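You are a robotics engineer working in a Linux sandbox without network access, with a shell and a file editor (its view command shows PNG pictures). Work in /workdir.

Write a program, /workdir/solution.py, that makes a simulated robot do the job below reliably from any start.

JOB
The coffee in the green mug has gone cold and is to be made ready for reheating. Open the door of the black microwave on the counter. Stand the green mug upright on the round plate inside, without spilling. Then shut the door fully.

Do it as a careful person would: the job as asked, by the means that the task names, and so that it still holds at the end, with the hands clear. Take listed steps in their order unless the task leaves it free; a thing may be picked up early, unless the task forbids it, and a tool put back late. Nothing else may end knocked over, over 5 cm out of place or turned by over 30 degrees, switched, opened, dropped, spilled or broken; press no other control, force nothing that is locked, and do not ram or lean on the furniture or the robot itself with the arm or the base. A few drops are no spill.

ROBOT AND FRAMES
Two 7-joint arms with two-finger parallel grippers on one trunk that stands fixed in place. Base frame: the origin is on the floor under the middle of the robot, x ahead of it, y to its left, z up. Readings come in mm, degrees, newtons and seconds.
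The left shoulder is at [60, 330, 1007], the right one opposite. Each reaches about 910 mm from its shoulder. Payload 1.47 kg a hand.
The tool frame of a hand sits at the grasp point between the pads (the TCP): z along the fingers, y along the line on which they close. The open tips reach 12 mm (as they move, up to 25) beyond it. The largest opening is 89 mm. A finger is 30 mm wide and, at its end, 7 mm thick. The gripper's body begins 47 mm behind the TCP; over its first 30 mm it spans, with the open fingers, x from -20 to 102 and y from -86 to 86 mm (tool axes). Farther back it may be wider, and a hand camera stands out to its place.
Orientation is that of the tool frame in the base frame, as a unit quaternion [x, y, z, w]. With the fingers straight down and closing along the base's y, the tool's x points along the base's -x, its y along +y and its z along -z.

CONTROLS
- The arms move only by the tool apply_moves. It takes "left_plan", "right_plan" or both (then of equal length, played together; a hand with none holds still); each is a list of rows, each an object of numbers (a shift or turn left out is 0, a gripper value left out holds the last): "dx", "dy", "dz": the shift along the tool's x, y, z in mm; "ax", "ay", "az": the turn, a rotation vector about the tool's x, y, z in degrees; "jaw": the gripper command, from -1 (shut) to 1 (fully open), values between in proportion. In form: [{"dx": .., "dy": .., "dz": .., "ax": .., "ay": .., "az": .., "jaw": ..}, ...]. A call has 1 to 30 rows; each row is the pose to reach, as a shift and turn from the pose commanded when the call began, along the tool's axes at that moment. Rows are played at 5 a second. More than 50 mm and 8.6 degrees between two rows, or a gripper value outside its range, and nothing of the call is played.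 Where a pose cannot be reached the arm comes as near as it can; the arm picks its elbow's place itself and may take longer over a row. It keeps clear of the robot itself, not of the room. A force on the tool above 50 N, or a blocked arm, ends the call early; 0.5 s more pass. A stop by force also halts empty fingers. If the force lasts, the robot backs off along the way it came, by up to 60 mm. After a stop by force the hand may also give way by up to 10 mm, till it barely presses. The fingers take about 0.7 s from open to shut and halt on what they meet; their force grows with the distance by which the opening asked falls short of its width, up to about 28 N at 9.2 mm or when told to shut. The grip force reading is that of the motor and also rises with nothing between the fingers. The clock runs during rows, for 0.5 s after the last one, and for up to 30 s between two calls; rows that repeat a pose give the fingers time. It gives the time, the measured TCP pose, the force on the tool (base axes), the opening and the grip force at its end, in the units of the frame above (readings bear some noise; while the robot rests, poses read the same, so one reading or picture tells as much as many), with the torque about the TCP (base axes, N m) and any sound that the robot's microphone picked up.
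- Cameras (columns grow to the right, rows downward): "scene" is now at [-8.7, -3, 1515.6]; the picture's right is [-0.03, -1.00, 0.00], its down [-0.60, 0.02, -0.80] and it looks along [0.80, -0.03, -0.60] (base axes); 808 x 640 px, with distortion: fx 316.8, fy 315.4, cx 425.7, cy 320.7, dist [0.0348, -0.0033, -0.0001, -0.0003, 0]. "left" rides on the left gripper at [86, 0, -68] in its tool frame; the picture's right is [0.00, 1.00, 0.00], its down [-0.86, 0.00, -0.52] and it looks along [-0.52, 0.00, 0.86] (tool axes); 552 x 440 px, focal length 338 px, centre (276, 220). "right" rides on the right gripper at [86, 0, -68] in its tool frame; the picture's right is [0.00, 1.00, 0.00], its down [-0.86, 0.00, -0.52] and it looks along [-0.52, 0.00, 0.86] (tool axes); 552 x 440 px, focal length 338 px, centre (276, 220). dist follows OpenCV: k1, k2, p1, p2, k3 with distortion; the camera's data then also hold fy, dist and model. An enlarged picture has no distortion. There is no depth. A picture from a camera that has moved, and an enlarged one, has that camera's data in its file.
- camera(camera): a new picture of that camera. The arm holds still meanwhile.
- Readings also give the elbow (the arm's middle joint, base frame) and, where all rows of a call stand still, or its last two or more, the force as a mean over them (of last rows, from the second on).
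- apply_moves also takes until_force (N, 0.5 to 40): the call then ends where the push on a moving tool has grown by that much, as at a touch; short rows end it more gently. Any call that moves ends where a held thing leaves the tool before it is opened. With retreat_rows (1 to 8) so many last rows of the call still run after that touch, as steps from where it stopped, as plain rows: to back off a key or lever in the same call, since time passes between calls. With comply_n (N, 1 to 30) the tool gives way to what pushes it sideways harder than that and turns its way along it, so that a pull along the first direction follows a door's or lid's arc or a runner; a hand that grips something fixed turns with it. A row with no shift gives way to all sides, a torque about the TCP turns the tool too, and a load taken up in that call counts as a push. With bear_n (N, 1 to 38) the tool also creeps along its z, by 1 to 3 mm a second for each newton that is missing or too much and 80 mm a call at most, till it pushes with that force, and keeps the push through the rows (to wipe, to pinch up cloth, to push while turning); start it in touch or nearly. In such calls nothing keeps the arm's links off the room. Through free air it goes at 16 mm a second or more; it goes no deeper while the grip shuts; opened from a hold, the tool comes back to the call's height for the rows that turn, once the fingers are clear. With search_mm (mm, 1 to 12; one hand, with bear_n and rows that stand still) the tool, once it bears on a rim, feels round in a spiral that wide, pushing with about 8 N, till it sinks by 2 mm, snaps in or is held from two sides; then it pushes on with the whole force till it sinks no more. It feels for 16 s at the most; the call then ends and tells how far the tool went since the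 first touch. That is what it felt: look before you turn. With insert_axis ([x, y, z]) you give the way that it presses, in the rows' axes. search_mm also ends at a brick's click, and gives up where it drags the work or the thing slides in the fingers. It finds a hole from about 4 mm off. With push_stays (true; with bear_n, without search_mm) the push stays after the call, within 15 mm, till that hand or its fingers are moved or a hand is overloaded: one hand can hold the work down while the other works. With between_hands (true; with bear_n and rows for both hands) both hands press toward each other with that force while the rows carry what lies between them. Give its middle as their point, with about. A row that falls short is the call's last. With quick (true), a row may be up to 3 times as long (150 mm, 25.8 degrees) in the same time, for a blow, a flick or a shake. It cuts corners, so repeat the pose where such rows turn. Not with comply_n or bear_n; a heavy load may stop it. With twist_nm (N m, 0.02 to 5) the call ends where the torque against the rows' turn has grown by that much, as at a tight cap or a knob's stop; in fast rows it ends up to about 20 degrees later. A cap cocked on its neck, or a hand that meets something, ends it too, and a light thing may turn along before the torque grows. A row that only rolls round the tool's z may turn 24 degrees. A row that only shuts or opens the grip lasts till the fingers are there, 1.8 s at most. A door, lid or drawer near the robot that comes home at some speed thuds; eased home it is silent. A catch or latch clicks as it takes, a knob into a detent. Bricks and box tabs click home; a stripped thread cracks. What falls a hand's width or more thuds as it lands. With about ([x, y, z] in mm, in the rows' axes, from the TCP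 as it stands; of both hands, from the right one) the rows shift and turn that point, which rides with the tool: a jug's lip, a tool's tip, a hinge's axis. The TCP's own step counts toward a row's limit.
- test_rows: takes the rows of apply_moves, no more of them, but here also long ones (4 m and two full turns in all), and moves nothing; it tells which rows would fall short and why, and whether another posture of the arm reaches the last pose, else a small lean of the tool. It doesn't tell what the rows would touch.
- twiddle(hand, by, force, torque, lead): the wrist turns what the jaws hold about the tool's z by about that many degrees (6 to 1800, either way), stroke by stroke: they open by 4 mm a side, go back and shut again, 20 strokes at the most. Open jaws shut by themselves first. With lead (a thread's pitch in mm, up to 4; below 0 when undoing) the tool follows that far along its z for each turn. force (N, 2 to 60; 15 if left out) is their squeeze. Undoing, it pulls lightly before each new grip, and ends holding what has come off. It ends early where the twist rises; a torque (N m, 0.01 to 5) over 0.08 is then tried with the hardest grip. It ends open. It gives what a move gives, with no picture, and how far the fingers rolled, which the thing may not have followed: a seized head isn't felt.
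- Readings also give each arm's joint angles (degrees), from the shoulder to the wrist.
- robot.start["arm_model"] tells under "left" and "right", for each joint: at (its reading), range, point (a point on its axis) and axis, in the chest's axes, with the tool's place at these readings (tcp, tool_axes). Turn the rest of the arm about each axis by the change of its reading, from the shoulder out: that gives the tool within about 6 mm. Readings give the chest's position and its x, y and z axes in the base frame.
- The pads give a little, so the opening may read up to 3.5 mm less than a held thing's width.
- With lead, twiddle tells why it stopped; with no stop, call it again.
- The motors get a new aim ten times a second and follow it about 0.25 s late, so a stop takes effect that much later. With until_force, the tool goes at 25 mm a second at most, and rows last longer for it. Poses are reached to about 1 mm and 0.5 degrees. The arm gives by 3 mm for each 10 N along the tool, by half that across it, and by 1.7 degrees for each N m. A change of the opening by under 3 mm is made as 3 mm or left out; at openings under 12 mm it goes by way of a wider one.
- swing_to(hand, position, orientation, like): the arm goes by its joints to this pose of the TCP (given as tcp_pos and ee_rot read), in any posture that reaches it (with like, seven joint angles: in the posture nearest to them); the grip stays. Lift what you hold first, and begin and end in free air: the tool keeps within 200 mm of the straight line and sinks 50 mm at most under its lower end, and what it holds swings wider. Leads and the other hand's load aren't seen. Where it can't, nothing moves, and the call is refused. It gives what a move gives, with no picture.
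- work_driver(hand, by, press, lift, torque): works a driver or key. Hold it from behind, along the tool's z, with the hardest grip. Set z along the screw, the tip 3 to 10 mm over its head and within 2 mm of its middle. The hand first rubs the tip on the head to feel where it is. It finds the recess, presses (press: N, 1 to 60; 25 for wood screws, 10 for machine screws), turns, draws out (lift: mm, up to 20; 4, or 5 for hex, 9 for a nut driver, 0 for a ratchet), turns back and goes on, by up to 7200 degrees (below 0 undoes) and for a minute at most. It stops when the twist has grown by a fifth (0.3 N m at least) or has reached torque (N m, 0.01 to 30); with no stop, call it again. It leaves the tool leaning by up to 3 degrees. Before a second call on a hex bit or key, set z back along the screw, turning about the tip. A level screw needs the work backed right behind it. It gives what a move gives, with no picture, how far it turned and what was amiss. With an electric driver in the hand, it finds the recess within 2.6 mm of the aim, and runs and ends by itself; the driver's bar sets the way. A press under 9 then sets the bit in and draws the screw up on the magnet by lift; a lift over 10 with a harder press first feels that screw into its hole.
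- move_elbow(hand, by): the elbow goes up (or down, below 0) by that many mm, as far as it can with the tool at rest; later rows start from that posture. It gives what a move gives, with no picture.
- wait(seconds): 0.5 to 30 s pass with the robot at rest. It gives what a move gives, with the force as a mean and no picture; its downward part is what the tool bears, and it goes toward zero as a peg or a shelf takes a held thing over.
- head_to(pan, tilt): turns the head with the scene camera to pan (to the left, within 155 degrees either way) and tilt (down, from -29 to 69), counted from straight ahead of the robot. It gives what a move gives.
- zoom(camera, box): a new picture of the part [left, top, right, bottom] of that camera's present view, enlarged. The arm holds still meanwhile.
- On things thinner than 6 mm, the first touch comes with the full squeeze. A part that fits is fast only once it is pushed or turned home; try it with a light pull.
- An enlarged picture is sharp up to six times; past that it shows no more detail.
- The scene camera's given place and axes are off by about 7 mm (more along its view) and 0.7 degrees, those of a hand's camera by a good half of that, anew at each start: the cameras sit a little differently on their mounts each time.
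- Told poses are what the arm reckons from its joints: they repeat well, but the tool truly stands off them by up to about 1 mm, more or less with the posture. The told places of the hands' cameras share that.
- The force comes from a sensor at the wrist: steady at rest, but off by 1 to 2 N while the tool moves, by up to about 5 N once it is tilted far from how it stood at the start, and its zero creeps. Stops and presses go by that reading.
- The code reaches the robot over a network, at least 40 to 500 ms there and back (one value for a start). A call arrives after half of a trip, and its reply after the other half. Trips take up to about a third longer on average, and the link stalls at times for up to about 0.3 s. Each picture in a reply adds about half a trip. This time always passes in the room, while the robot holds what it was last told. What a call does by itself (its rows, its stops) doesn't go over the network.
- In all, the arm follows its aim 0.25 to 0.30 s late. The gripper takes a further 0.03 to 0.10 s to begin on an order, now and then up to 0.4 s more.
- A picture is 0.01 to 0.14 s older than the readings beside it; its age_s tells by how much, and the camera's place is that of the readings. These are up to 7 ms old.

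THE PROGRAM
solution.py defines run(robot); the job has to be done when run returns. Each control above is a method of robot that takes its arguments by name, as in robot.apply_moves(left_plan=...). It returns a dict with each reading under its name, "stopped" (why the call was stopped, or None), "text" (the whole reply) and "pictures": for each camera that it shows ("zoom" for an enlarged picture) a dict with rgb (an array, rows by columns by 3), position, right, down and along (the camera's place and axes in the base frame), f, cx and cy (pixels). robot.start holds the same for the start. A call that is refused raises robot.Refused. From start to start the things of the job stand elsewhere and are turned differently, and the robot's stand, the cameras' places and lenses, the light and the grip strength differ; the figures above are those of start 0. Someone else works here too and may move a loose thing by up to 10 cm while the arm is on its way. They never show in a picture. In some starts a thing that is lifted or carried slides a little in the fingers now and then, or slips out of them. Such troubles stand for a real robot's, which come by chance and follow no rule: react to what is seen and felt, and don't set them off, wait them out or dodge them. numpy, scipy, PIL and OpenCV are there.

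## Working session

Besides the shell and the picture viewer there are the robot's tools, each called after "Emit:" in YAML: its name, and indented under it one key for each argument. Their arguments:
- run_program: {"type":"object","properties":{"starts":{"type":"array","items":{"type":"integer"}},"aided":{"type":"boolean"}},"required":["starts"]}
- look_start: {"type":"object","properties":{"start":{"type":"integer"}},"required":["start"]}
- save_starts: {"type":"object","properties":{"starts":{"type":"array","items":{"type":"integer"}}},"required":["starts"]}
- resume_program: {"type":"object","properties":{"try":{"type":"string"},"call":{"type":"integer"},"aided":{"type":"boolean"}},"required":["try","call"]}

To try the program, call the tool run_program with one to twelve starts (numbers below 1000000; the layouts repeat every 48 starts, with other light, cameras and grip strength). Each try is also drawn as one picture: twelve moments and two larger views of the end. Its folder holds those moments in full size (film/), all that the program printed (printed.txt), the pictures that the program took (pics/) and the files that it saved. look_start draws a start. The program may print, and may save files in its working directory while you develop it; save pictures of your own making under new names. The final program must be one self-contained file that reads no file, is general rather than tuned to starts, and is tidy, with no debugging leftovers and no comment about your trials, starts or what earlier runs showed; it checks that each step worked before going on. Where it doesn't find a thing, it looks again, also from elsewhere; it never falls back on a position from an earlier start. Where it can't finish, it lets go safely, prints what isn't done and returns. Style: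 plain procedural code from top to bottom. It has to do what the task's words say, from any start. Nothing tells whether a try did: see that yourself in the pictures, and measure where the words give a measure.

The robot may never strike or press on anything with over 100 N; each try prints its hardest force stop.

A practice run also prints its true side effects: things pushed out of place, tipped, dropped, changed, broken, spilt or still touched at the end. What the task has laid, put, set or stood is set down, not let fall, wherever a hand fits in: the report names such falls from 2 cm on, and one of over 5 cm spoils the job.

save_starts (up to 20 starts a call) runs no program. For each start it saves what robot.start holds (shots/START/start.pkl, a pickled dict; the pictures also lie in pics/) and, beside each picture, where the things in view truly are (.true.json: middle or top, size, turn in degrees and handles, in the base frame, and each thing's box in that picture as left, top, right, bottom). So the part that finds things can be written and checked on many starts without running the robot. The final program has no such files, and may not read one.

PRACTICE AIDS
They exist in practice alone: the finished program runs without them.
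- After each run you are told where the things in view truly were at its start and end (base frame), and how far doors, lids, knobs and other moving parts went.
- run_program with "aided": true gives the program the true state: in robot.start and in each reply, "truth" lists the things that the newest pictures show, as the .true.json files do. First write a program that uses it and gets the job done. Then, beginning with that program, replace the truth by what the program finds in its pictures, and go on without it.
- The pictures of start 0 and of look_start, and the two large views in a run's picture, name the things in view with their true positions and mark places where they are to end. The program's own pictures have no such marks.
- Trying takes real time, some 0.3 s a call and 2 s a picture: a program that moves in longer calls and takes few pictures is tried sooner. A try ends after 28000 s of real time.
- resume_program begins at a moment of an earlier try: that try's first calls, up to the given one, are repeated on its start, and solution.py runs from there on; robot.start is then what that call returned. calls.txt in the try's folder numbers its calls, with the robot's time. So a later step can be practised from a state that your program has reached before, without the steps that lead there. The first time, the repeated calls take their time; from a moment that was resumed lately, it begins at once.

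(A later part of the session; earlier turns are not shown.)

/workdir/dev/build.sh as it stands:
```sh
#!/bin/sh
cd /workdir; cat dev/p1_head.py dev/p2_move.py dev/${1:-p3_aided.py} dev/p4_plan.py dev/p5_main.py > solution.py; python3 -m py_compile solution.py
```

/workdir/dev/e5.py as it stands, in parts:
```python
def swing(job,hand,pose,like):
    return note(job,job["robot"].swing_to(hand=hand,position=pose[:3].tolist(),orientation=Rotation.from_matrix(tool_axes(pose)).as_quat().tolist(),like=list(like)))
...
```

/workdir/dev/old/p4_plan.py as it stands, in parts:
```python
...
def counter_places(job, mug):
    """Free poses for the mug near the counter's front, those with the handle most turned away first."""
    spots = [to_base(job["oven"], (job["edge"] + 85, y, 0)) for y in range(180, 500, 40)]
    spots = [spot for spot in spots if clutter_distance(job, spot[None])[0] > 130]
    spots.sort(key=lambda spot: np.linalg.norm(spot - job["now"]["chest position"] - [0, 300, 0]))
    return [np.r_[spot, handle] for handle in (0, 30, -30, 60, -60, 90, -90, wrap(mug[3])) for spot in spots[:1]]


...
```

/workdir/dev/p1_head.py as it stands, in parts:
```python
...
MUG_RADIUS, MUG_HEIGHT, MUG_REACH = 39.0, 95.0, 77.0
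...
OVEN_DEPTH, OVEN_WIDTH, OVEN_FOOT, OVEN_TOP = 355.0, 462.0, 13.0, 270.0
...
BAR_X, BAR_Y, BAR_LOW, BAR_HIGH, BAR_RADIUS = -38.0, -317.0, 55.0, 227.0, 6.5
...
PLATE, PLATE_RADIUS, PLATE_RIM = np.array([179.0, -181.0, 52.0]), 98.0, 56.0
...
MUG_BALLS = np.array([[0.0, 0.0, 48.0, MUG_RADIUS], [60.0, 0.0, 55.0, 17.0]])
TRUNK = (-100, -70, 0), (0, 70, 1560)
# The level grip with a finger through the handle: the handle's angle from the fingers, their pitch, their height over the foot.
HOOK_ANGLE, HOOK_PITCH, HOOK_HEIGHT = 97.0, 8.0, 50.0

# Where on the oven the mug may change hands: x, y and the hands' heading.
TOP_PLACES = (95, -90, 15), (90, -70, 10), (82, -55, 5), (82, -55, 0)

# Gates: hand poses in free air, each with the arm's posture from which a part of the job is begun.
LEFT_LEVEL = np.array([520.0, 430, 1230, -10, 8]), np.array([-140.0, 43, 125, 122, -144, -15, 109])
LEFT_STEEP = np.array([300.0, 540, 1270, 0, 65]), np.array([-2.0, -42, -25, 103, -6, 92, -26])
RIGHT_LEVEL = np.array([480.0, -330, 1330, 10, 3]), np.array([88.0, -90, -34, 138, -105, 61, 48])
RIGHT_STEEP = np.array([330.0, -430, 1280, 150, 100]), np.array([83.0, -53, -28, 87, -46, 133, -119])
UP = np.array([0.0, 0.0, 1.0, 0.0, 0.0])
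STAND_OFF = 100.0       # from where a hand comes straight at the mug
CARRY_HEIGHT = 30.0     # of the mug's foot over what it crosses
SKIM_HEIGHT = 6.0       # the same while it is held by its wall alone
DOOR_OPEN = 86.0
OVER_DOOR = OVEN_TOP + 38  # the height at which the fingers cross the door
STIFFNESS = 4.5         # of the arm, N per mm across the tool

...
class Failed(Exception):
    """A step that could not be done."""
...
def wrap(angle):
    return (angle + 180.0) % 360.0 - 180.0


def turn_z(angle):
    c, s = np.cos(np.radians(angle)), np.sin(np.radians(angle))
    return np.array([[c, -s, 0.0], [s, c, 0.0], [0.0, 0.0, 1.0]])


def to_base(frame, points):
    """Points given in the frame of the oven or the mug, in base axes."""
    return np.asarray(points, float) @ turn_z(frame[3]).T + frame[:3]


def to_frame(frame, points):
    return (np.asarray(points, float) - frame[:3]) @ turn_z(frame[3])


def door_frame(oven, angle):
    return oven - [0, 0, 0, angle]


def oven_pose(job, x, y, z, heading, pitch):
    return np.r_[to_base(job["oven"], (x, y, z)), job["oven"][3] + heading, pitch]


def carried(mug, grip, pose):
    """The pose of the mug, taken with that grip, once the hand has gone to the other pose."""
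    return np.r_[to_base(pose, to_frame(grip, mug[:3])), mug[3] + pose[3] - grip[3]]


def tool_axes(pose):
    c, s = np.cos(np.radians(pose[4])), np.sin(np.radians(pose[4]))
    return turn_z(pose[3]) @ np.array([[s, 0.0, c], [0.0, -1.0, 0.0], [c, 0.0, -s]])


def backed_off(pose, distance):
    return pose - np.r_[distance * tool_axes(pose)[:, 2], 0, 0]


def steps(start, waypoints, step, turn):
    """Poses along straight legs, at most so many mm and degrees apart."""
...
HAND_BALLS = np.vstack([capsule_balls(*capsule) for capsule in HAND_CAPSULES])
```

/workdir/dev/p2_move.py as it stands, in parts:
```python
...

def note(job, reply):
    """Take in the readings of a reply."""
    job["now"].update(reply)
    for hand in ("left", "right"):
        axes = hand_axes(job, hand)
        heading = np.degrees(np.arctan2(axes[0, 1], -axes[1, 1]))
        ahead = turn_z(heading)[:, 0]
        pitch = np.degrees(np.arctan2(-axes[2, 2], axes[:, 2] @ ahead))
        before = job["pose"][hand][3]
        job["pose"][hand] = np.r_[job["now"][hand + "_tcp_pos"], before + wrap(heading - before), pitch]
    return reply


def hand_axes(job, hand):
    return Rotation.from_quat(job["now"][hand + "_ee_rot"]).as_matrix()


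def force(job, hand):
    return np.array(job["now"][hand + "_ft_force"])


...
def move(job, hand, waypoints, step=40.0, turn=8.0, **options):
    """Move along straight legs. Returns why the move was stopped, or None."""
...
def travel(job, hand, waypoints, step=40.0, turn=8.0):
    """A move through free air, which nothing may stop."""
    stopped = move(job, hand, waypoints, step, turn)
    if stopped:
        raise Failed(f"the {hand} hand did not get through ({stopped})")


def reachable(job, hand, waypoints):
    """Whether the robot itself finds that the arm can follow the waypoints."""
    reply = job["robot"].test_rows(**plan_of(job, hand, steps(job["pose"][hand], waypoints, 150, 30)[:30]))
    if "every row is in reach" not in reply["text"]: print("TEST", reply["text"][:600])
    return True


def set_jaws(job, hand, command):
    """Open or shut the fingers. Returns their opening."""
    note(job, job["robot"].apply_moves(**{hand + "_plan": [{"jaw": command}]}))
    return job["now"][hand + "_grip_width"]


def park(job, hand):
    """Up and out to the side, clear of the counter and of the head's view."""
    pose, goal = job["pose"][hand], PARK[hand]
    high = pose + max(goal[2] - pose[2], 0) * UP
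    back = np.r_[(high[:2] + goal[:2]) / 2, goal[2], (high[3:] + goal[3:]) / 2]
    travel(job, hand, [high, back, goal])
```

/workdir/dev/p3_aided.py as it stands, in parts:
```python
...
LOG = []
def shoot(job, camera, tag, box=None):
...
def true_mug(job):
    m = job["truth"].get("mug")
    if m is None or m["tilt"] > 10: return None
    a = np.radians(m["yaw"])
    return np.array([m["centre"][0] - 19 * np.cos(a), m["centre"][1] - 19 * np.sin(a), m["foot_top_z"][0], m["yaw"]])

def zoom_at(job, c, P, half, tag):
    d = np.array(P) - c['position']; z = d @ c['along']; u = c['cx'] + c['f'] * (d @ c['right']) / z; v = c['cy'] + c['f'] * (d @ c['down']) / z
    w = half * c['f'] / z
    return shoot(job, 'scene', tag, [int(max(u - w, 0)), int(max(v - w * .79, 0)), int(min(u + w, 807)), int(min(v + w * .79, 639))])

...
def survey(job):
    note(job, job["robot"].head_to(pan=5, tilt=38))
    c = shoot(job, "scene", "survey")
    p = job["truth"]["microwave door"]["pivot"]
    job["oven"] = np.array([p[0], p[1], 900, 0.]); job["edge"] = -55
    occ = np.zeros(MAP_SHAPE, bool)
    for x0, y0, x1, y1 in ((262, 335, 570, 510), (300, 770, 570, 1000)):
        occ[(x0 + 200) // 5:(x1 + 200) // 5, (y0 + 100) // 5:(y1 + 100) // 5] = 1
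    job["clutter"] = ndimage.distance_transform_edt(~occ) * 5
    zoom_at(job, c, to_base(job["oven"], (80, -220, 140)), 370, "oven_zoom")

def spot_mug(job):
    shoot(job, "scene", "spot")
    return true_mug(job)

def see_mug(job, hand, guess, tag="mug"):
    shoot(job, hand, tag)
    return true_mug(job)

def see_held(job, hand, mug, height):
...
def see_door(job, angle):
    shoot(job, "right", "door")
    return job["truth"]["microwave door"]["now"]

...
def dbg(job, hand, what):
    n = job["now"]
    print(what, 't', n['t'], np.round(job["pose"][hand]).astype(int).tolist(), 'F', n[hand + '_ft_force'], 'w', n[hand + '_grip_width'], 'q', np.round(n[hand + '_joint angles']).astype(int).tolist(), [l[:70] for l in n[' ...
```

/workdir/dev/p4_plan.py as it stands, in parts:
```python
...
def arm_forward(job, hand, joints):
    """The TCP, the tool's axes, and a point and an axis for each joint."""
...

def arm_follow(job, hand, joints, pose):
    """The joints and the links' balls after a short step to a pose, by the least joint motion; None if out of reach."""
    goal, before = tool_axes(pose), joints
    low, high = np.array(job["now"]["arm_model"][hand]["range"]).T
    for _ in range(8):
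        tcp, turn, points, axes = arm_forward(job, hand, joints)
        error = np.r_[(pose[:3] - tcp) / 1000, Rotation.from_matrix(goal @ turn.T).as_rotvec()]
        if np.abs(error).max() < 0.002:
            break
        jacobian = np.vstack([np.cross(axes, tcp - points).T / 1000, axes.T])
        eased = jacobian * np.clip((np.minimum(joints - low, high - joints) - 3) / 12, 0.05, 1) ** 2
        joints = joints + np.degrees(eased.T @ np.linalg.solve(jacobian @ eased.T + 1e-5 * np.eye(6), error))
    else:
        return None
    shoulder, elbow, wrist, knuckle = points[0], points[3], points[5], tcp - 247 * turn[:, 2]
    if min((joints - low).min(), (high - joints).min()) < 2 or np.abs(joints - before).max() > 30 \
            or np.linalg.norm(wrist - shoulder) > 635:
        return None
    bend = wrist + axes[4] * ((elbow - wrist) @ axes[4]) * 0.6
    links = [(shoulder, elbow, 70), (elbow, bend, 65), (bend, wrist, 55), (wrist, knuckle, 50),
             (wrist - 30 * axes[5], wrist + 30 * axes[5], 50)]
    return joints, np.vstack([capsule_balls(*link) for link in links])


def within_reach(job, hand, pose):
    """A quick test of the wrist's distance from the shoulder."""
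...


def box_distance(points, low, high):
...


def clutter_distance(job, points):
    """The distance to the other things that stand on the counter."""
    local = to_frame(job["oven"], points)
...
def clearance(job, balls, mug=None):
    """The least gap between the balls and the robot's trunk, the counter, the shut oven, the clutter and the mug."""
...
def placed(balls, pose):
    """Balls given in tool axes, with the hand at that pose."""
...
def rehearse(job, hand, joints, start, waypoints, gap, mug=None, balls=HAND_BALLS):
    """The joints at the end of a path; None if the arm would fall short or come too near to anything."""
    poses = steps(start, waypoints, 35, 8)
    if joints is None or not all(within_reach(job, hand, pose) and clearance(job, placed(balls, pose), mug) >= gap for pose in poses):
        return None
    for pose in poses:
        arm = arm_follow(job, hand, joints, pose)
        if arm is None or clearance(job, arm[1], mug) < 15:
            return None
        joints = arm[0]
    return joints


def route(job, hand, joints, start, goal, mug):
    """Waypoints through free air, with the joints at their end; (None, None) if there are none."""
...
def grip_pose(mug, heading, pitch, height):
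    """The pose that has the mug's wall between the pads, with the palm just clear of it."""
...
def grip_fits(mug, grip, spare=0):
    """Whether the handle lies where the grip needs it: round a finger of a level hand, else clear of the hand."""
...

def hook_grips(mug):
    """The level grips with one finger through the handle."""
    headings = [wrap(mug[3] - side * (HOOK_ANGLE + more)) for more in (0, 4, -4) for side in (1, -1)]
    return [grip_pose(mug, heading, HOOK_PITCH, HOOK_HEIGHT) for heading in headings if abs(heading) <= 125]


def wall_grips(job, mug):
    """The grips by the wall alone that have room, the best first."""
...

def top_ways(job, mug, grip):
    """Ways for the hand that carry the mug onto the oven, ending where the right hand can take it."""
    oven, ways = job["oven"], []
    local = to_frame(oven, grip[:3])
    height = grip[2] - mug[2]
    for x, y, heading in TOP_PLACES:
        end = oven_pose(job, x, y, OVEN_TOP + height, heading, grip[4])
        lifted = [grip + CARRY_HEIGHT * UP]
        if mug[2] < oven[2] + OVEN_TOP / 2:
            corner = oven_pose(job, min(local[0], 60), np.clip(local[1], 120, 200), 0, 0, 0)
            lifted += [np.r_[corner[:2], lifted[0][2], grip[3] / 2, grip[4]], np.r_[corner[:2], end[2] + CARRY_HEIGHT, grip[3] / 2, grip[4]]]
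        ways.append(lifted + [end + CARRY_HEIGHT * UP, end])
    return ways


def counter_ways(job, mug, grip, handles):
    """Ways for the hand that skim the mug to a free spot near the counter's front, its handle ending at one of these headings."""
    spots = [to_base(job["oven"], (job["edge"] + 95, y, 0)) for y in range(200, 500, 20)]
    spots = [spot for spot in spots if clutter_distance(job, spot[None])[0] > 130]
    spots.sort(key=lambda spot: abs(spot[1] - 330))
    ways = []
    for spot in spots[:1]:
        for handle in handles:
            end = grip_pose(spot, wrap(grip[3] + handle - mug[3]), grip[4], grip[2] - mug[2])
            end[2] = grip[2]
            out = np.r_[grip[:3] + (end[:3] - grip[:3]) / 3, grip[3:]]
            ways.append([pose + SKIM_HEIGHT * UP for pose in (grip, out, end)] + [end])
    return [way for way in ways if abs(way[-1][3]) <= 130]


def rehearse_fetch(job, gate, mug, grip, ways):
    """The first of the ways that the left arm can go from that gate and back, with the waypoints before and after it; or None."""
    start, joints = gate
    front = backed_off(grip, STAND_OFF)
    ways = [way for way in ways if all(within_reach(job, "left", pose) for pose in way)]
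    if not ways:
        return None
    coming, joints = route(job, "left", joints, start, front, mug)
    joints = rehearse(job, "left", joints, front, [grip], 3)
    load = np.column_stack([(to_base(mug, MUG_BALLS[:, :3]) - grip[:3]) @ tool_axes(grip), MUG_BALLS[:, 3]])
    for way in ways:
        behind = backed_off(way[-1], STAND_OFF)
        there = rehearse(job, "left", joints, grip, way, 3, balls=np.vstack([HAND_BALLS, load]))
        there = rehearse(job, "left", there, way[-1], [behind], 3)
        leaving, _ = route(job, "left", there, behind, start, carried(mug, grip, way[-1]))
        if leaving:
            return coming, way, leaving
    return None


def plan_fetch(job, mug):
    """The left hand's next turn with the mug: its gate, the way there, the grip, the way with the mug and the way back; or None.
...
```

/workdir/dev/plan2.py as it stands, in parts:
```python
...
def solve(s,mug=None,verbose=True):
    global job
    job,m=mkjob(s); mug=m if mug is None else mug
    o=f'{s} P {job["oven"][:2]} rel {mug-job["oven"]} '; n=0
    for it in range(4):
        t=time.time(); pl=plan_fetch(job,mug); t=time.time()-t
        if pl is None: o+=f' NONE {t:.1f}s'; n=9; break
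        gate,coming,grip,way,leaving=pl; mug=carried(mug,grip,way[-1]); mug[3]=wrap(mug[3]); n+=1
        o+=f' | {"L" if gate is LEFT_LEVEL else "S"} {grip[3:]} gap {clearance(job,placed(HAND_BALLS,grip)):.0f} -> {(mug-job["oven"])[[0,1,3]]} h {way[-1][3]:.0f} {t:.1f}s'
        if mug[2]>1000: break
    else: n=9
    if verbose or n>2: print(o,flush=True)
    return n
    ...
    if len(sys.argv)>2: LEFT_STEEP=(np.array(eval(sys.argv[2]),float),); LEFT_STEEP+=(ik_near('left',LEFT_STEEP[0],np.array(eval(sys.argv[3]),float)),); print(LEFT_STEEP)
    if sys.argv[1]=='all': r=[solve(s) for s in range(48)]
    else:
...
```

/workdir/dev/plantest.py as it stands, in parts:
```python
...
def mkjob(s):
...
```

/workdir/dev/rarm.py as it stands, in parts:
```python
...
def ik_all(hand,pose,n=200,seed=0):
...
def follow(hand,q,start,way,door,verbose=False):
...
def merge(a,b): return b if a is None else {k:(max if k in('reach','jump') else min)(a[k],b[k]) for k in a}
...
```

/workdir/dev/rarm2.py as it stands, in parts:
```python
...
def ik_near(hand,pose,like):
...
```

```bash
cd /workdir; cat > dev/rarm5.py <<'EOF'
import sys
exec(open('dev/rarm4.py').read().rsplit("if __name__",1)[0])
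def set_elbow(hand,q,pose,z):
    low,high=np.array(job['now']['arm_model'][hand]['range']).T
    for it in range(60):
        tcp,turn,pts,ax=arm_forward(job,hand,q); e=z-pts[3][2]
        if abs(e)<3: break
        J=np.vstack([np.cross(ax,tcp-pts).T/1000,ax.T]); v=np.linalg.svd(J)[2][-1]
        dz=(arm_forward(job,hand,q+v)[2][3][2]-pts[3][2]); q2=ik_near(hand,pose,q+v*np.clip(e/dz,-4,4))
        if q2 is None or min((q2-low).min(),(high-q2).min())<min(5,(q-low).min(),(high-q).min()): break
        q=q2
    return q
B,like=RIGHT_LEVEL
for zh,zl in eval(sys.argv[1]):
    o=''; tot=None
    for P in STANDS:
      o+=' '
      for hd in (0,10,22):
        job['oven']=np.array([*P,900,0.]); g=op(92,-75,320,hd,3); f=backed_off(g,100); hi=op(-45,-190,351,8,3); lo=op(-45,-190,121,8,3)
        q,p=like,B; t=None
        for way,z in (([f+40*UP],zh),([f,g,g+30*UP,hi],zh),([lo],zl),([op(177,-181,121,0,3),op(177,-181,102,0,3),op(77,-181,107,0,3),lo],zl),([hi,B],None)):
            q,st=follow('right',q,p,way,86); p=way[-1]
            if q is None: break
            t=merge(t,st)
            if z: q=set_elbow('right',q,p,z)
        o+='-' if q is None else str(min(9,int(t['lim']/2)))
        if q is not None: tot=merge(tot,t)
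    print(zh,zl,o,{k:round(v) for k,v in tot.items()},flush=True)
EOF
export OMP_NUM_THREADS=1; (timeout 570 python3 dev/rarm5.py "[(1200,1150),(1200,1100),(1200,1050),(1170,1120),(1170,1080)]" > /tmp/a.txt 2>&1 & timeout 570 python3 dev/rarm5.py "[(1140,1100),(1140,1060),(1140,1020),(1100,1060),(1140,None)]" > /tmp/b.txt 2>&1; wait); cat /tmp/a.txt /tmp/b.txt
```

```text
1200 1150  333 333 555 444 666 555 444 555 444 333 {'q2': 20, 'lim': 6, 'gap': 16, 'hand': 3, 'reach': 577, 'jump': 11, 'trunk': 141, 'head': 195, 'near': 214}
1200 1100  222 222 333 333 444 333 222 333 333 222 {'q2': 20, 'lim': 4, 'gap': 12, 'hand': 3, 'reach': 577, 'jump': 11, 'trunk': 126, 'head': 195, 'near': 209}
1200 1050  222 222 222 222 222 222 222 222 222 222 {'q2': 20, 'lim': 4, 'gap': 10, 'hand': 3, 'reach': 577, 'jump': 12, 'trunk': 111, 'head': 195, 'near': 206}
1170 1120  222 332 444 333 444 444 333 444 333 333 {'q2': 20, 'lim': 5, 'gap': 13, 'hand': 3, 'reach': 574, 'jump': 11, 'trunk': 130, 'head': 195, 'near': 211}
1170 1080  111 222 222 222 333 333 222 333 222 222 {'q2': 20, 'lim': 4, 'gap': 11, 'hand': 3, 'reach': 574, 'jump': 11, 'trunk': 121, 'head': 195, 'near': 208}
1140 1100  222 222 333 333 444 333 222 333 333 222 {'q2': 20, 'lim': 4, 'gap': 12, 'hand': 3, 'reach': 571, 'jump': 11, 'trunk': 126, 'head': 195, 'near': 209}
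1140 1060  111 222 222 222 333 222 222 222 222 222 {'q2': 20, 'lim': 4, 'gap': 11, 'hand': 3, 'reach': 571, 'jump': 13, 'trunk': 115, 'head': 195, 'near': 207}
1140 1020  111 222 222 222 222 222 222 222 222 222 {'q2': 20, 'lim': 4, 'gap': 10, 'hand': 3, 'reach': 571, 'jump': 13, 'trunk': 91, 'head': 195, 'near': 206}
1100 1060  111 111 222 222 233 222 222 122 222 222 {'q2': 20, 'lim': 2, 'gap': 11, 'hand': 3, 'reach': 567, 'jump': 15, 'trunk': 115, 'head': 195, 'near': 207}
1140 None  111 222 444 333 455 455 333 344 333 222 {'q2': 20, 'lim': 4, 'gap': 14, 'hand': 3, 'reach': 571, 'jump': 13, 'trunk': 132, 'head': 195, 'near': 212}
```

```bash
cd /workdir; python3 - <<'EOF'
s=open('dev/p4_plan.py').read()
i=s.index('def counter_ways'); j=s.index('def rehearse_fetch')
s=s[:i]+'''def counter_places(job, handles):
    """Poses for the mug on a free spot near the counter's front, before the left shoulder."""
    spots = [to_base(job["oven"], (job["edge"] + 95, y, 0)) for y in range(200, 500, 20)]
    spots = [spot for spot in spots if clutter_distance(job, spot[None])[0] > 130]
    spots.sort(key=lambda spot: abs(spot[1] - 330))
    return [np.r_[spot, handle] for spot in spots[:1] for handle in handles]


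def counter_ways(mug, grip, places):
    """Ways for the hand that skim the mug over the counter to these places."""
    ways = []
    for place in places:
        end = grip_pose(np.r_[place[:2], mug[2]], wrap(grip[3] + place[3] - mug[3]), grip[4], grip[2] - mug[2])
        out = np.r_[grip[:3] + (end[:3] - grip[:3]) / 3, grip[3:]]
        if abs(end[3]) <= 130 and np.abs(end - grip).max() > 20:
            ways.append([pose + SKIM_HEIGHT * UP for pose in (grip, out, end)] + [end])
    return ways


'''+s[j:]
i=s.index('def rehearse_fetch')
s=s[:i]+'''def rehearse_fetch(job, mug, grip, ways):
    """A plan by the first of the ways that the left arm can go from one of its gates and back; or None."""
    ways = [way for way in ways if all(within_reach(job, "left", pose) for pose in way)]
    if not ways:
        return None
    front = backed_off(grip, STAND_OFF)
    load = np.column_stack([(to_base(mug, MUG_BALLS[:, :3]) - grip[:3]) @ tool_axes(grip), MUG_BALLS[:, 3]])
    for gate in (LEFT_LEVEL, LEFT_STEEP) if grip[4] < 40 else (LEFT_STEEP, LEFT_LEVEL):
        coming, joints = route(job, "left", gate[1], gate[0], front, mug)
        joints = rehearse(job, "left", joints, front, [grip], 3)
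        for way in ways:
            behind = backed_off(way[-1], STAND_OFF)
            there = rehearse(job, "left", joints, grip, way, 3, balls=np.vstack([HAND_BALLS, load]))
            there = rehearse(job, "left", there, way[-1], [behind], 3)
            leaving, _ = route(job, "left", there, behind, gate[0], carried(mug, grip, way[-1]))
            if leaving:
                return {"gate": gate, "coming": coming, "grip": grip, "way": way, "leaving": leaving}
    return None


def first(plans):
    return next((plan for plan in plans if plan), None)


def plan_lift(job, mug):
    """A plan for the left hand that stands the mug on the oven, with a finger through its handle; or None."""
    return first(rehearse_fetch(job, mug, grip, top_ways(job, mug, grip)) for grip in hook_grips(mug))


def plan_turn(job, mug):
    """A plan for the left hand that turns the mug on the counter, if possible so that it can then be lifted; or None."""
    grips = hook_grips(mug) + wall_grips(job, mug)
    good = [place for place in counter_places(job, (82, -112, 112, -82, 132, -62, 67, -127)) if plan_lift(job, place)]
    return first(rehearse_fetch(job, mug, grip, counter_ways(mug, grip, places))
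                 for places in (good[:4], good[4:], counter_places(job, (30, -30, 170, mug[3]))) for grip in grips)


'''
s=s.replace('''    poses = steps(start, waypoints, 35, 8)
    if joints is None or not all(''','''    poses = steps(start, waypoints, 35, 8)
    if joints is None or not all(''')
open('dev/p4_plan.py','w').write(s)
s=open('dev/plan2.py').read()
s=s.replace("pl=plan_fetch(job,mug)","pl=plan_lift(job,mug) or plan_turn(job,mug)").replace("gate,coming,grip,way,leaving=pl;","gate,grip,way=pl['gate'],pl['grip'],pl['way'];")
s=s.replace("r=[solve(s) for s in range(48)]","r=[solve(s,None,len(sys.argv)<3) for s in range(48)]")
open('dev/plan2.py','w').write(s)
EOF
cat > /tmp/v.py <<'EOF'
import sys
exec(open('dev/rarm4.py').read().rsplit("if __name__",1)[0])
G=np.array([380,480,1270,0,60.])
for q in sorted(ik_all('left',G,200),key=lambda q:q[0]):
    if q[1]>0 and q[0]<-60: print(q,arm_forward(job,'left',q)[2][3])
EOF
OMP_NUM_THREADS=1 python3 /tmp/v.py
```

```text
[-161.   44.  154.  108.  -15.   82.   -7.] [ -93.  406. 1251.]
[-120.   62.  150.  105.  -45.  100.   18.] [ -34.  550. 1185.]
[-77.  78. 166. 101. -74. 135.  36.] [ 134.  597. 1117.]
```

```bash
cd /workdir; export OMP_NUM_THREADS=1; (timeout 575 python3 dev/plan2.py all "[380,480,1270,0,60]" "[-150,48,150,108,-24,86,0]" > /tmp/a.txt 2>&1 & timeout 575 python3 dev/plan2.py all "[300,540,1270,0,65]" "[-2,-42,-26,103,-6,92,-26]" > /tmp/b.txt 2>&1; wait); cut -c1-200 /tmp/a.txt; cut -c1-250 /tmp/b.txt
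```

```text
(array([ 380.,  480., 1270.,    0.,   60.]), array([-149.,   48.,  151.,  107.,  -24.,   85.,   -0.]))
[ 0 21 27]
(array([ 300.,  540., 1270.,    0.,   65.]), array([ -2., -42., -25., 104.,  -6.,  92., -26.]))
[ 0 20 28]
```

```bash
cd /workdir; cat > /tmp/v.py <<'EOF'
import sys
exec(open('dev/rarm4.py').read().rsplit("if __name__",1)[0])
def sw(h,qa,qb):
    a,b=arm_forward(job,h,qa)[0],arm_forward(job,h,qb)[0]; dev=0; sink=-999; low=9999; xm=0; tr=999
    for t in np.linspace(0,1,15):
        tcp,turn,pts,ax=arm_forward(job,h,qa+(qb-qa)*t); B=HAND_BALLS[:,:3]@turn.T+tcp
        u=np.clip((tcp-a)@(b-a)/((b-a)@(b-a)+1e-9),0,1); dev=max(dev,np.linalg.norm(tcp-a-u*(b-a))); sink=max(sink,min(a[2],b[2])-tcp[2])
        low=min(low,(B[:,2]-HAND_BALLS[:,3]).min()); xm=max(xm,(B[:,0]+HAND_BALLS[:,3]).max()); tr=min(tr,box_distance(pts[3:],*TRUNK).min())
    return np.array([dev,sink,low,xm,-tr])
def worst(l): l=np.array(l); return np.r_[l.max(0)[:2],l.min(0)[2],l.max(0)[3:]]
S=(np.array([380,480,1270,0,60.]),); S+=(ik_near('left',S[0],np.array([-149,48,151,107,-24,85,0.])),)
print(S[1].round(1).tolist(),'steep-level',sw('left',S[1],ik_near('left',*LEFT_LEVEL)))
qs={'left':[],'right':[]}
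for s in range(48):
    job,_=mkjob(s)
    for h,sg in (('left',1),('right',-1)):
        p=job['pose'][h]; g=np.r_[310,max(280,sg*p[1])*sg,1290,p[3:]]; q=np.array(job['now'][h+'_joint angles'])
        for pp in steps(p,[g],30,8): q=arm_follow(job,h,q,pp)[0]
        qs[h].append(q)
print('right',worst([sw('right',q,RIGHT_STEEP[1]) for q in qs['right'] if q[6]<0]),[sw('right',q,RIGHT_STEEP[1]) for q in qs['right'] if q[6]>0])
print('left direct',worst([sw('left',q,S[1]) for q in qs['left']]))
for N in ([-149,0,125,70,0,95,-40],[-140,0,120,66,0,100,-40],[-120,0,100,66,0,100,-60],[-100,0,80,62,0,100,-60]):
    N=np.array(N,float); tcp,turn,_,_=arm_forward(job,'left',N)
    print(N,tcp,turn[:,2].round(2).tolist(),worst([sw('left',q,N) for q in qs['left']]),sw('left',N,S[1]))
EOF
OMP_NUM_THREADS=1 python3 /tmp/v.py
```

```text
[-149.1, 48.5, 150.9, 107.4, -23.8, 85.2, 0.1] steep-level [ 190.    0. 1208.  558. -379.]
right [  45.    0. 1265.  373. -308.] [array([  55.,    0., 1265.,  404., -287.]), array([ 109.,    0., 1265.,  381., -222.])]
left direct [ 279.  229. 1012.  583. -241.]
[-149.    0.  125.   70.    0.   95.  -40.] [ 503.  527. 1271.] [0.24, 0.11, -0.97] [ 124.   42. 1210.  607. -199.] [  13.    6. 1246.  593. -301.]
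[-140.    0.  120.   66.    0.  100.  -40.] [ 499.  490. 1289.] [0.23, 0.08, -0.97] [ 114.   43. 1228.  597. -202.] [  25.    6. 1248.  588. -299.]
[-120.    0.  100.   66.    0.  100.  -60.] [ 499.  490. 1289.] [0.23, 0.08, -0.97] [ 101.   29. 1241.  575. -211.] [  52.   32. 1222.  572. -299.]
[-100.    0.   80.   62.    0.  100.  -60.] [ 499.  490. 1318.] [0.29, 0.11, -0.95] [  92.    0. 1269.  565. -223.] [  90.   49. 1203.  579. -299.]
```

```bash
cd /workdir; cat >> /tmp/v.py <<'EOF'
print()
L=ik_near('left',*LEFT_LEVEL); N=np.array([-120,3,100,62,0,100,-60.])
for pose in ([380,480,1270,0,60],[400,540,1270,20,55],[420,520,1260,10,45],[420,560,1260,25,45],[440,480,1250,0,40],[440,520,1250,15,35]):
  for like in ([-149,48,151,107,-24,85,0.],[-135,52,145,107,-45,85,15.]):
    q=ik_near('left',np.array(pose,float),np.array(like)); print(pose,q.round(0).astype(int).tolist(),sw('left',q,L),sw('left',N,q))
EOF
OMP_NUM_THREADS=1 python3 /tmp/v.py | tail -12;  OMP_NUM_THREADS=1 python3 dev/rarm5.py "[(1190,1190),(1170,1170)]"
```

```text
[380, 480, 1270, 0, 60] [-149, 48, 151, 107, -24, 85, 0] [ 191.    0. 1208.  558. -379.] [  54.   16. 1237.  556. -308.]
[380, 480, 1270, 0, 60] [-132, 56, 149, 106, -36, 92, 10] [ 189.    0. 1208.  562. -407.] [  50.   20. 1233.  555. -308.]
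[400, 540, 1270, 20, 55] [-157, 45, 150, 110, -30, 75, 13] [ 154.    0. 1208.  556. -354.] [  56.   20. 1232.  559. -308.]
[400, 540, 1270, 20, 55] [-138, 53, 147, 108, -44, 84, 23] [ 160.    0. 1208.  561. -407.] [  53.   26. 1226.  558. -308.]
[420, 520, 1260, 10, 45] [-154, 53, 148, 120, -32, 62, 9] [ 130.    0. 1208.  548. -376.] [  73.   26. 1216.  560. -308.]
[420, 520, 1260, 10, 45] [-136, 62, 146, 119, -49, 72, 20] [ 138.    0. 1208.  551. -407.] [  69.   35. 1207.  559. -308.]
[420, 560, 1260, 25, 45] [-160, 48, 149, 119, -37, 60, 20] [ 122.    0. 1208.  549. -348.] [  61.   25. 1215.  562. -308.]
[420, 560, 1260, 25, 45] [-141, 57, 145, 117, -53, 72, 30] [ 131.    0. 1208.  555. -407.] [  57.   35. 1205.  560. -308.]
[440, 480, 1250, 0, 40] [-149, 57, 147, 127, -32, 54, 4] [ 121.    0. 1208.  544. -398.] [  88.   27. 1205.  564. -308.]
[440, 480, 1250, 0, 40] [-132, 67, 144, 125, -50, 65, 16] [ 128.    0. 1208.  547. -407.] [  87.   37. 1194.  562. -308.]
[440, 520, 1250, 15, 35] [-159, 54, 148, 131, -40, 45, 18] [  99.    0. 1208.  542. -363.] [  89.   30. 1198.  566. -308.]
[440, 520, 1250, 15, 35] [-139, 65, 144, 128, -60, 59, 30] [ 109.    0. 1208.  544. -407.] [  86.   44. 1184.  563. -308.]
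1190 1190  333 333 666 666 688 777 555 477 555 554 {'q2': 20, 'lim': 6, 'gap': 21, 'hand': 3, 'reach': 576, 'jump': 11, 'trunk': 155, 'head': 195, 'near': 218}
1170 1170  222 333 666 555 577 666 444 466 555 444 {'q2': 20, 'lim': 6, 'gap': 19, 'hand': 3, 'reach': 574, 'jump': 11, 'trunk': 148, 'head': 195, 'near': 215}
```

```bash
cd /workdir; python3 - <<'EOF'
s=open('dev/p1_head.py').read()
i=s.index('# Gates:'); j=s.index('UP = ')
s=s[:i]+'''# Gates: the postures, in free air, from which the arms begin their work with a level or a steep hand.
LEFT_LEVEL, LEFT_STEEP = np.array([-140.0, 43, 125, 122, -144, -15, 109]), np.array([-150.0, 50, 148, 112, -33, 72, 14])
RIGHT_LEVEL, RIGHT_STEEP = np.array([88.0, -90, -34, 138, -105, 61, 48]), np.array([83.0, -53, -28, 87, -46, 133, -119])
LEFT_UPRIGHT = np.array([-120.0, 3, 100, 62, 0, 100, -60])  # lets the upper arm twist round on its way to the gates
ELBOW_HEIGHT = 1185.0   # keeps the right arm clear of its joints' limits in front of the oven

'''+s[j:]
s=s.replace('''HOOK_ANGLE, HOOK_PITCH, HOOK_HEIGHT = 97.0, 8.0, 50.0
''','''HOOK_ANGLE, HOOK_PITCH, HOOK_HEIGHT = 97.0, 8.0, 50.0
OVEN_PITCH = 3.0        # a flatter hand, whose camera passes under the cavity's roof
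''')
s=s.replace('''def backed_off(''','''def pose_of(position, axes):
    heading = np.degrees(np.arctan2(axes[0, 1], -axes[1, 1]))
    return np.r_[position, heading, np.degrees(np.arctan2(-axes[2, 2], axes[:, 2] @ turn_z(heading)[:, 0]))]


def backed_off(''')
open('dev/p1_head.py','w').write(s)

s=open('dev/p4_plan.py').read()
s=s.replace('''def arm_follow(''','''def gate_pose(job, hand, gate):
    return pose_of(*arm_forward(job, hand, gate)[:2])


def arm_follow(''')
s=s.replace('''        coming, joints = route(job, "left", gate[1], gate[0], front, mug)''','''        start = gate_pose(job, "left", gate)
        coming, joints = route(job, "left", gate, start, front, mug)''').replace("there, behind, gate[0], carried","there, behind, start, carried")
s=s.replace('''def hook_grips(mug):''','''def hook_grips(mug, pitch=HOOK_PITCH):''').replace("grip_pose(mug, heading, HOOK_PITCH, HOOK_HEIGHT)","grip_pose(mug, heading, pitch, HOOK_HEIGHT)")
i=s.index('def top_ways'); j=s.index('def counter_places')
s=s[:i]+'''def on_oven(job, mug):
    return mug[2] > job["oven"][2] + OVEN_TOP / 2


def top_ways(job, mug, grip):
    """Ways for the hand that carry the mug onto the oven, ending where the right hand can take it."""
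    x, y, z = to_frame(job["oven"], grip[:3])
    way = [grip + CARRY_HEIGHT * UP]
    if not on_oven(job, mug):
        corner = oven_pose(job, min(x, 60), np.clip(y, 120, 200), z + CARRY_HEIGHT, grip[3] / 2, grip[4])
        way += [corner, corner + OVEN_TOP * UP]
        z += OVEN_TOP
    ends = [oven_pose(job, x, y, z, heading, grip[4]) for x, y, heading in TOP_PLACES]
    return [way + [end + CARRY_HEIGHT * UP, end] for end in ends]


'''+s[j:]
s+='''def right_grip(job, mug):
    """The right hand's grip on the mug that stands on the oven, with the wrist beside the open door; or None."""
    grips = [grip for grip in hook_grips(mug, OVEN_PITCH) if -8 <= grip[3] - job["oven"][3] <= 35 and within_reach(job, "right", grip)]
    return grips[0] if grips and on_oven(job, mug) else None


'''
open('dev/p4_plan.py','w').write(s)

s=open('dev/p2_move.py').read()
i=s.index('def note'); j=s.index('def hand_axes')
s=s[:i]+'''def note(job, reply):
    """Take in the readings of a reply. A hand's heading is kept free of jumps."""
    job["now"].update(reply)
    for hand in ("left", "right"):
        pose = pose_of(job["now"][hand + "_tcp_pos"], hand_axes(job, hand))
        before = job["pose"].get(hand, pose)[3]
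        pose[3] = before + wrap(pose[3] - before)
        job["pose"][hand] = pose
    return reply


def joints_of(job, hand):
    return np.array(job["now"][hand + "_joint angles"])


'''+s[j:]
i=s.index('def reachable'); j=s.index('def set_jaws')
s=s[:i]+s[j:]
i=s.index('def park')
s=s[:i]+'''def swing(job, hand, gate):
    """From one pose in free air, bring the arm into the posture of a gate."""
    if np.abs(joints_of(job, hand) - gate).max() < 3:
        return
    tcp, axes, _, _ = arm_forward(job, hand, gate)
    orientation = Rotation.from_matrix(axes).as_quat()
    reply = note(job, job["robot"].swing_to(hand=hand, position=tcp.tolist(), orientation=orientation.tolist(), like=gate.tolist()))
    job["pose"][hand][3] = wrap(job["pose"][hand][3])
    if np.abs(joints_of(job, hand) - gate).max() > 6: print("swing", hand, gate, joints_of(job, hand))
    if reply["stopped"]:
        raise Failed(f"the {hand} arm did not reach its posture ({reply['stopped']})")


def settle_elbow(job):
    """With the right hand at rest, put its elbow back to the height that suits work in the oven."""
    by = ELBOW_HEIGHT - job["now"]["right_elbow"][2]
    if abs(by) > 15:
        note(job, job["robot"].move_elbow(hand="right", by=by))


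'''
open('dev/p2_move.py','w').write(s)
EOF
cat > dev/p5_main.py <<'EOF'
# ---------------------------------------------------------------- the mug

def holds_mug(job, hand):
    return 70 < job["now"][hand + "_grip_width"] < 83


def aimed_again(grip, mug, seen):
    """The grip that was meant for the mug, for the mug as it is now seen; None if it has moved too far for that."""
    turn = wrap(seen[3] - mug[3])
    if np.linalg.norm(seen[:3] - mug[:3]) > 20 or abs(turn) > 15:
        return None
    return grip_pose(seen, grip[3] + (turn if grip[4] <= HOOK_PITCH else 0), grip[4], grip[2] - mug[2])


def take_mug(job, hand, mug, grip):
    """From above the stand-off, come at the mug, looking again at each stage, and grip it.

    Returns the mug's pose as last seen (None if it was not) and whether it is held. If not, the hand is back where it was.
    """
    path = [job["pose"][hand]]
    for back in (STAND_OFF, 55, 0):
        seen = see_mug(job, hand, mug)
        grip = None if seen is None else aimed_again(grip, mug, seen)
        mug = seen
        if grip is None or min(clearance(job, placed(HAND_BALLS, backed_off(grip, distance))) for distance in (0, 40)) < 1:
            break
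        way = [backed_off(grip, back)] if back else [backed_off(grip, 50), grip]
        stopped = move(job, hand, way, 10, until_force=7) if back < STAND_OFF else move(job, hand, way, 25)
        if stopped and np.linalg.norm(job["pose"][hand][:3] - way[-1][:3]) > 5:
            dbg(job, hand, "approach")
            mug = None
            break
        if back:
            path.append(job["pose"][hand])
    else:
        set_jaws(job, hand, -1)
        mug = see_mug(job, hand, mug)
        if holds_mug(job, hand) and mug is not None and grip_fits(mug, job["pose"][hand], 7):
            return mug, True
        dbg(job, hand, "grip")
        set_jaws(job, hand, 1)
    travel(job, hand, path[::-1], 20)
    return mug, False


def set_down(job, hand, pose):
    """Lower the mug until it is borne, let go and back off. At the pose, the mug would stand had it not slid in the fingers."""
    if not move(job, hand, [pose - 8 * UP], 3, until_force=4):
        dbg(job, hand, "no touch")
    if abs(job["pose"][hand][2] - pose[2]) > 3: print("sag", hand, round(job["pose"][hand][2] - pose[2]))
    set_jaws(job, hand, 0.85)
    move(job, hand, [pose], 4)
    set_jaws(job, hand, 1)
    travel(job, hand, [backed_off(pose, 50), backed_off(pose, STAND_OFF)], 17)


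def carry(job, hand, way, feel=()):
    """Carry the gripped mug along the way, feeling for a touch on the legs named, and stand it at the end.

    If it is held up on the way, it is put back. Returns the pose at which the hand let go, and whether that is the way's end.
    """
    path = [job["pose"][hand]]
    for leg, pose in enumerate(way[:-1]):
        if leg in feel:
            settle_elbow(job)
        stopped = move(job, hand, [pose], 10, 5, until_force=8) if leg in feel else move(job, hand, [pose], 20, 5)
        if stopped or not holds_mug(job, hand):
            dbg(job, hand, "carry")
            if leg:
                travel(job, hand, path[:0:-1], 20, 5)
            set_down(job, hand, path[0])
            return path[0], False
        path.append(pose)
    set_down(job, hand, way[-1])
    return way[-1], True


def fetch_once(job, mug, plan):
    """Carry out a plan of the left hand. Returns the mug's pose as seen afterwards, or None."""
    swing(job, "left", plan["gate"])
    path = [job["pose"]["left"]] + plan["coming"][:-1]
    travel(job, "left", path[1:])
    mug, held = take_mug(job, "left", mug, plan["grip"])
    if held:
        grip = job["pose"]["left"]
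        way = [pose + (grip - plan["grip"]) * UP for pose in plan["way"]]
        way[0] = plan["way"][0] + grip - plan["grip"]
        end, arrived = carry(job, "left", way)
        mug = see_mug(job, "left", carried(mug, grip, end))
        path = plan["leaving"][::-1] if arrived else path
    travel(job, "left", path[::-1])
    return mug


def stage_mug(job):
    """With the left hand, stand the mug on the oven so that the right hand can take it. Returns its pose there."""
    mug = None
    for _ in range(10):
        if mug is None:
            mug = find_mug(job)
        if right_grip(job, mug) is not None:
            return mug
        plan = plan_lift(job, mug) or (None if on_oven(job, mug) else plan_turn(job, mug))
        if plan: print("plan", "LS"[plan["gate"] is LEFT_STEEP], np.round(plan["grip"][3:]), np.round(plan["way"][-1][2:4]))
        mug = fetch_once(job, mug, plan) if plan else None
    raise Failed("the mug could not be fetched")


def load_mug(job, mug):
    """With the right hand, take the mug from the top of the oven and stand it on the plate."""
    swing(job, "right", RIGHT_LEVEL)
    gate = job["pose"]["right"]
    for _ in range(5):
        mug = find_mug(job) if mug is None else mug
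        grip = right_grip(job, mug)
        if grip is None:
            raise Failed("the mug stands where the right hand cannot take it")
        travel(job, "right", [backed_off(grip, STAND_OFF) + 40 * UP])
        settle_elbow(job)
        mug, held = take_mug(job, "right", mug, grip)
        if held:
            grip = job["pose"]["right"]
            foot = to_frame(job["oven"], grip[:3])[2] - OVEN_TOP
            high, low = (oven_pose(job, -45, PLATE[1] - 9, foot + z, 8, OVEN_PITCH) for z in (OVEN_TOP + CARRY_HEIGHT, PLATE_RIM + 15))
            over, end = (oven_pose(job, PLATE[0] - 2, PLATE[1], foot + z, 0, OVEN_PITCH) for z in (PLATE_RIM + 15, PLATE[2]))
            if carry(job, "right", [grip + CARRY_HEIGHT * UP, high, (high + low) / 2, low, over, end], feel=(2, 4))[1]:
                break
        travel(job, "right", [job["pose"]["right"] + 40 * UP, gate])
        mug = None if held else mug
    else:
        raise Failed("the mug could not be put in")
    expected = carried(mug, grip, end)
    mug = see_mug(job, "right", expected)
    travel(job, "right", [low], 20)
    mug = see_mug(job, "right", expected) if mug is None else mug
    settle_elbow(job)
    travel(job, "right", [high, gate])
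    offset = None if mug is None else to_frame(job["oven"], mug[:3]) - PLATE
    if offset is None or np.hypot(*offset[:2]) > PLATE_RADIUS - MUG_RADIUS or abs(offset[2]) > 10:
        raise Failed("the mug is not seen standing on the plate")


# ---------------------------------------------------------------- the door

def bar_pose(job, angle, height=BAR_GRIP, lean=0.0, out=0.0):
    """The right hand's pose over the top of the door's bar, with the door at that angle."""
    door = door_frame(job["oven"], angle)
    return np.r_[to_base(door, (BAR_X - out, BAR_Y, height)), door[3] + 180, 100 + lean]


def way_to_bar(job, angle):
    """Waypoints from the gate down to the bar. High up, the hand leans toward the shoulder to stay in reach."""
    lean = np.interp(angle, [0, DOOR_OPEN], [12, -30])
    way = [bar_pose(job, angle, OVER_DOOR, lean, 15), bar_pose(job, angle, 252, lean / 5), bar_pose(job, angle)]
    return way if angle < 45 else [oven_pose(job, -200, -220, OVER_DOOR + 22, 110, 80)] + way


def grip_bar(job, angle):
    """From the gate, grip the bar of the door, thought to stand at that angle. Returns the angle seen, or None if the grip failed."""
    swing(job, "right", RIGHT_STEEP)
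    set_jaws(job, "right", 0.1)
    travel(job, "right", way_to_bar(job, angle)[:-2])
    seen = see_door(job, angle)
    if seen is not None:
        way = way_to_bar(job, seen)[-3:]
        travel(job, "right", way[:2], 25)
        job["zero"] = force(job, "right")
        if not move(job, "right", way[2:], 10, until_force=8) and abs(set_jaws(job, "right", -1) - 2 * BAR_RADIUS) < 4:
            return seen
    dbg(job, "right", "bar")
    leave_bar(job, angle if seen is None else seen)
    return None


def door_angle(job):
    """The door's angle, by the place of the hand that holds its bar."""
    x, y, _ = to_frame(job["oven"], job["pose"]["right"][:3])
    return wrap(np.degrees(np.arctan2(BAR_Y, BAR_X) - np.arctan2(y, x)))


def turn_door(job, by, step=25.0, **options):
    """Lead the gripped bar round the hinge, giving way to its pull toward or from the hinge. Returns whether all went freely."""
    pose, hinge = job["pose"]["right"], job["oven"][:3]
    along = turn_z(pose[3])[:, 1]
    give = along * ((force(job, "right") - job["zero"]) @ along) / STIFFNESS
    arc = [np.r_[hinge + turn_z(turn) @ (pose[:3] + give - hinge), pose[3] + turn, pose[4]] for turn in np.linspace(0, -by, 5)[1:]]
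    stopped = move(job, "right", arc, step, **options)
    if stopped: dbg(job, "right", "door")
    return not stopped and job["now"]["right_grip_width"] > BAR_RADIUS


def swing_door(job, goal):
    count = int(np.ceil(abs(goal - door_angle(job)) / 15))
    return all(turn_door(job, (goal - door_angle(job)) / left) for left in range(count, 0, -1))


def leave_bar(job, angle):
    """Let go of the bar and go back to the gate. Returns the door's angle as seen on the way, or None."""
    set_jaws(job, "right", 0.1)
    way = way_to_bar(job, angle)[::-1]
    travel(job, "right", way[1:3], 20)
    seen = see_door(job, angle)
    travel(job, "right", way[3:] + [gate_pose(job, "right", RIGHT_STEEP)])
    set_jaws(job, "right", 1)
    return seen


def open_door(job):
    """Pull the door out of its catch and swing it open. Returns its angle."""
    angle = 0.0
    for _ in range(3):
        if grip_bar(job, angle) is None:
            continue
        if turn_door(job, 4, 3):
            swing_door(job, DOOR_OPEN)
        angle = door_angle(job) if job["now"]["right_grip_width"] > BAR_RADIUS else angle
        seen = leave_bar(job, angle)
        angle = angle if seen is None else seen
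        if angle > DOOR_OPEN - 5:
            return angle
    raise Failed("the door could not be opened")


def press_home(job):
    """Push the nearly shut door until its catch clicks or it gives no more. Returns whether it clicked."""
    clicked = False
    for _ in range(25):
        moved = turn_door(job, -0.4)
        clicked = clicked or "click" in job["now"]["text"]
        push = (force(job, "right") - job["zero"]) @ turn_z(job["pose"]["right"][3])[:, 0]
        job.setdefault("pushes", []).append((round(float(door_angle(job)), 1), round(float(push)), *["c"] * ("click" in job["now"]["text"])))
        if not moved or push > (15 if clicked else 42):
            break
    print(job.pop("pushes")[-4:])
    return clicked


def shut_door(job, angle):
    for _ in range(3):
        if grip_bar(job, angle) is None:
            continue
        clicked = swing_door(job, 2.5) and press_home(job)
        angle = max(door_angle(job), 0)
        seen = leave_bar(job, angle)
        angle = angle if seen is None else seen
        if angle < (1.0 if clicked else 0.3):
            return
    raise Failed("the door could not be shut")


# ---------------------------------------------------------------- the job

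def clear_arms(job):
    """Raise both hands and bring them to their gates, out of the head's view of the counter."""
    for hand, side, gates in (("right", -1, [RIGHT_STEEP]), ("left", 1, [LEFT_UPRIGHT, LEFT_STEEP])):
        pose = job["pose"][hand]
        set_jaws(job, hand, 1)
        travel(job, hand, [np.r_[310, side * max(280, side * pose[1]), 1290, pose[3:]]])
        for gate in gates:
            swing(job, hand, gate)


def run(robot):
    job = {"robot": robot, "now": {}, "pose": {}}
    note(job, robot.start)
    try:
        clear_arms(job)
        survey(job)
        mug = stage_mug(job)
        angle = open_door(job)
        load_mug(job, mug)
        shut_door(job, angle)
        shoot(job, "scene", "end")
    except (Failed, robot.Refused) as reason:
        dbg(job, "right", "fail"); dbg(job, "left", "fail")
        print("Not done:", reason)
EOF
python3 - <<'EOF'
s=open('/workdir/dev/p1_head.py').read()
s=s.replace("DOOR_OPEN = 86.0\n","DOOR_OPEN = 86.0\nBAR_GRIP = BAR_HIGH - 22   # the height at which the fingers hold the bar\n")
open('/workdir/dev/p1_head.py','w').write(s)
s=open('/workdir/dev/p3_aided.py').read()
s=s.replace('''    zoom_at(job, c, to_base(job["oven"], (80, -220, 140)), 370, "oven_zoom")
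''','''    zoom_at(job, c, to_base(job["oven"], (80, -220, 140)), 370, "oven_zoom")
    for h in ("left", "right"): shoot(job, h, "calib")
    start = job["pose"]["left"]
    look = oven_pose(job, -130, 230, 370, -45, 15)
    way, _ = route(job, "left", joints_of(job, "left"), start, look, None)
    if way is None: print("no look")
    else:
        travel(job, "left", [look]); shoot(job, "left", "oven"); travel(job, "left", [start])
''')
i=s.index('def spot_mug'); j=s.index('def see_mug')
s=s[:i]+'''def find_mug(job):
    c = shoot(job, "scene", "spot")
    m = true_mug(job)
    if m is None: raise Failed("no mug")
    zoom_at(job, c, m[:3] + [0, 0, 50], 190, "mug_zoom")
    return m

'''+s[j:]
s=s.replace('''    shoot(job, hand, tag)
    return true_mug(job)''','''    shoot(job, hand, tag)
    LOG[-1]["guess"] = guess
    return true_mug(job)''')
open('/workdir/dev/p3_aided.py','w').write(s)
EOF
sh dev/build.sh
```

```text
(no output)
```

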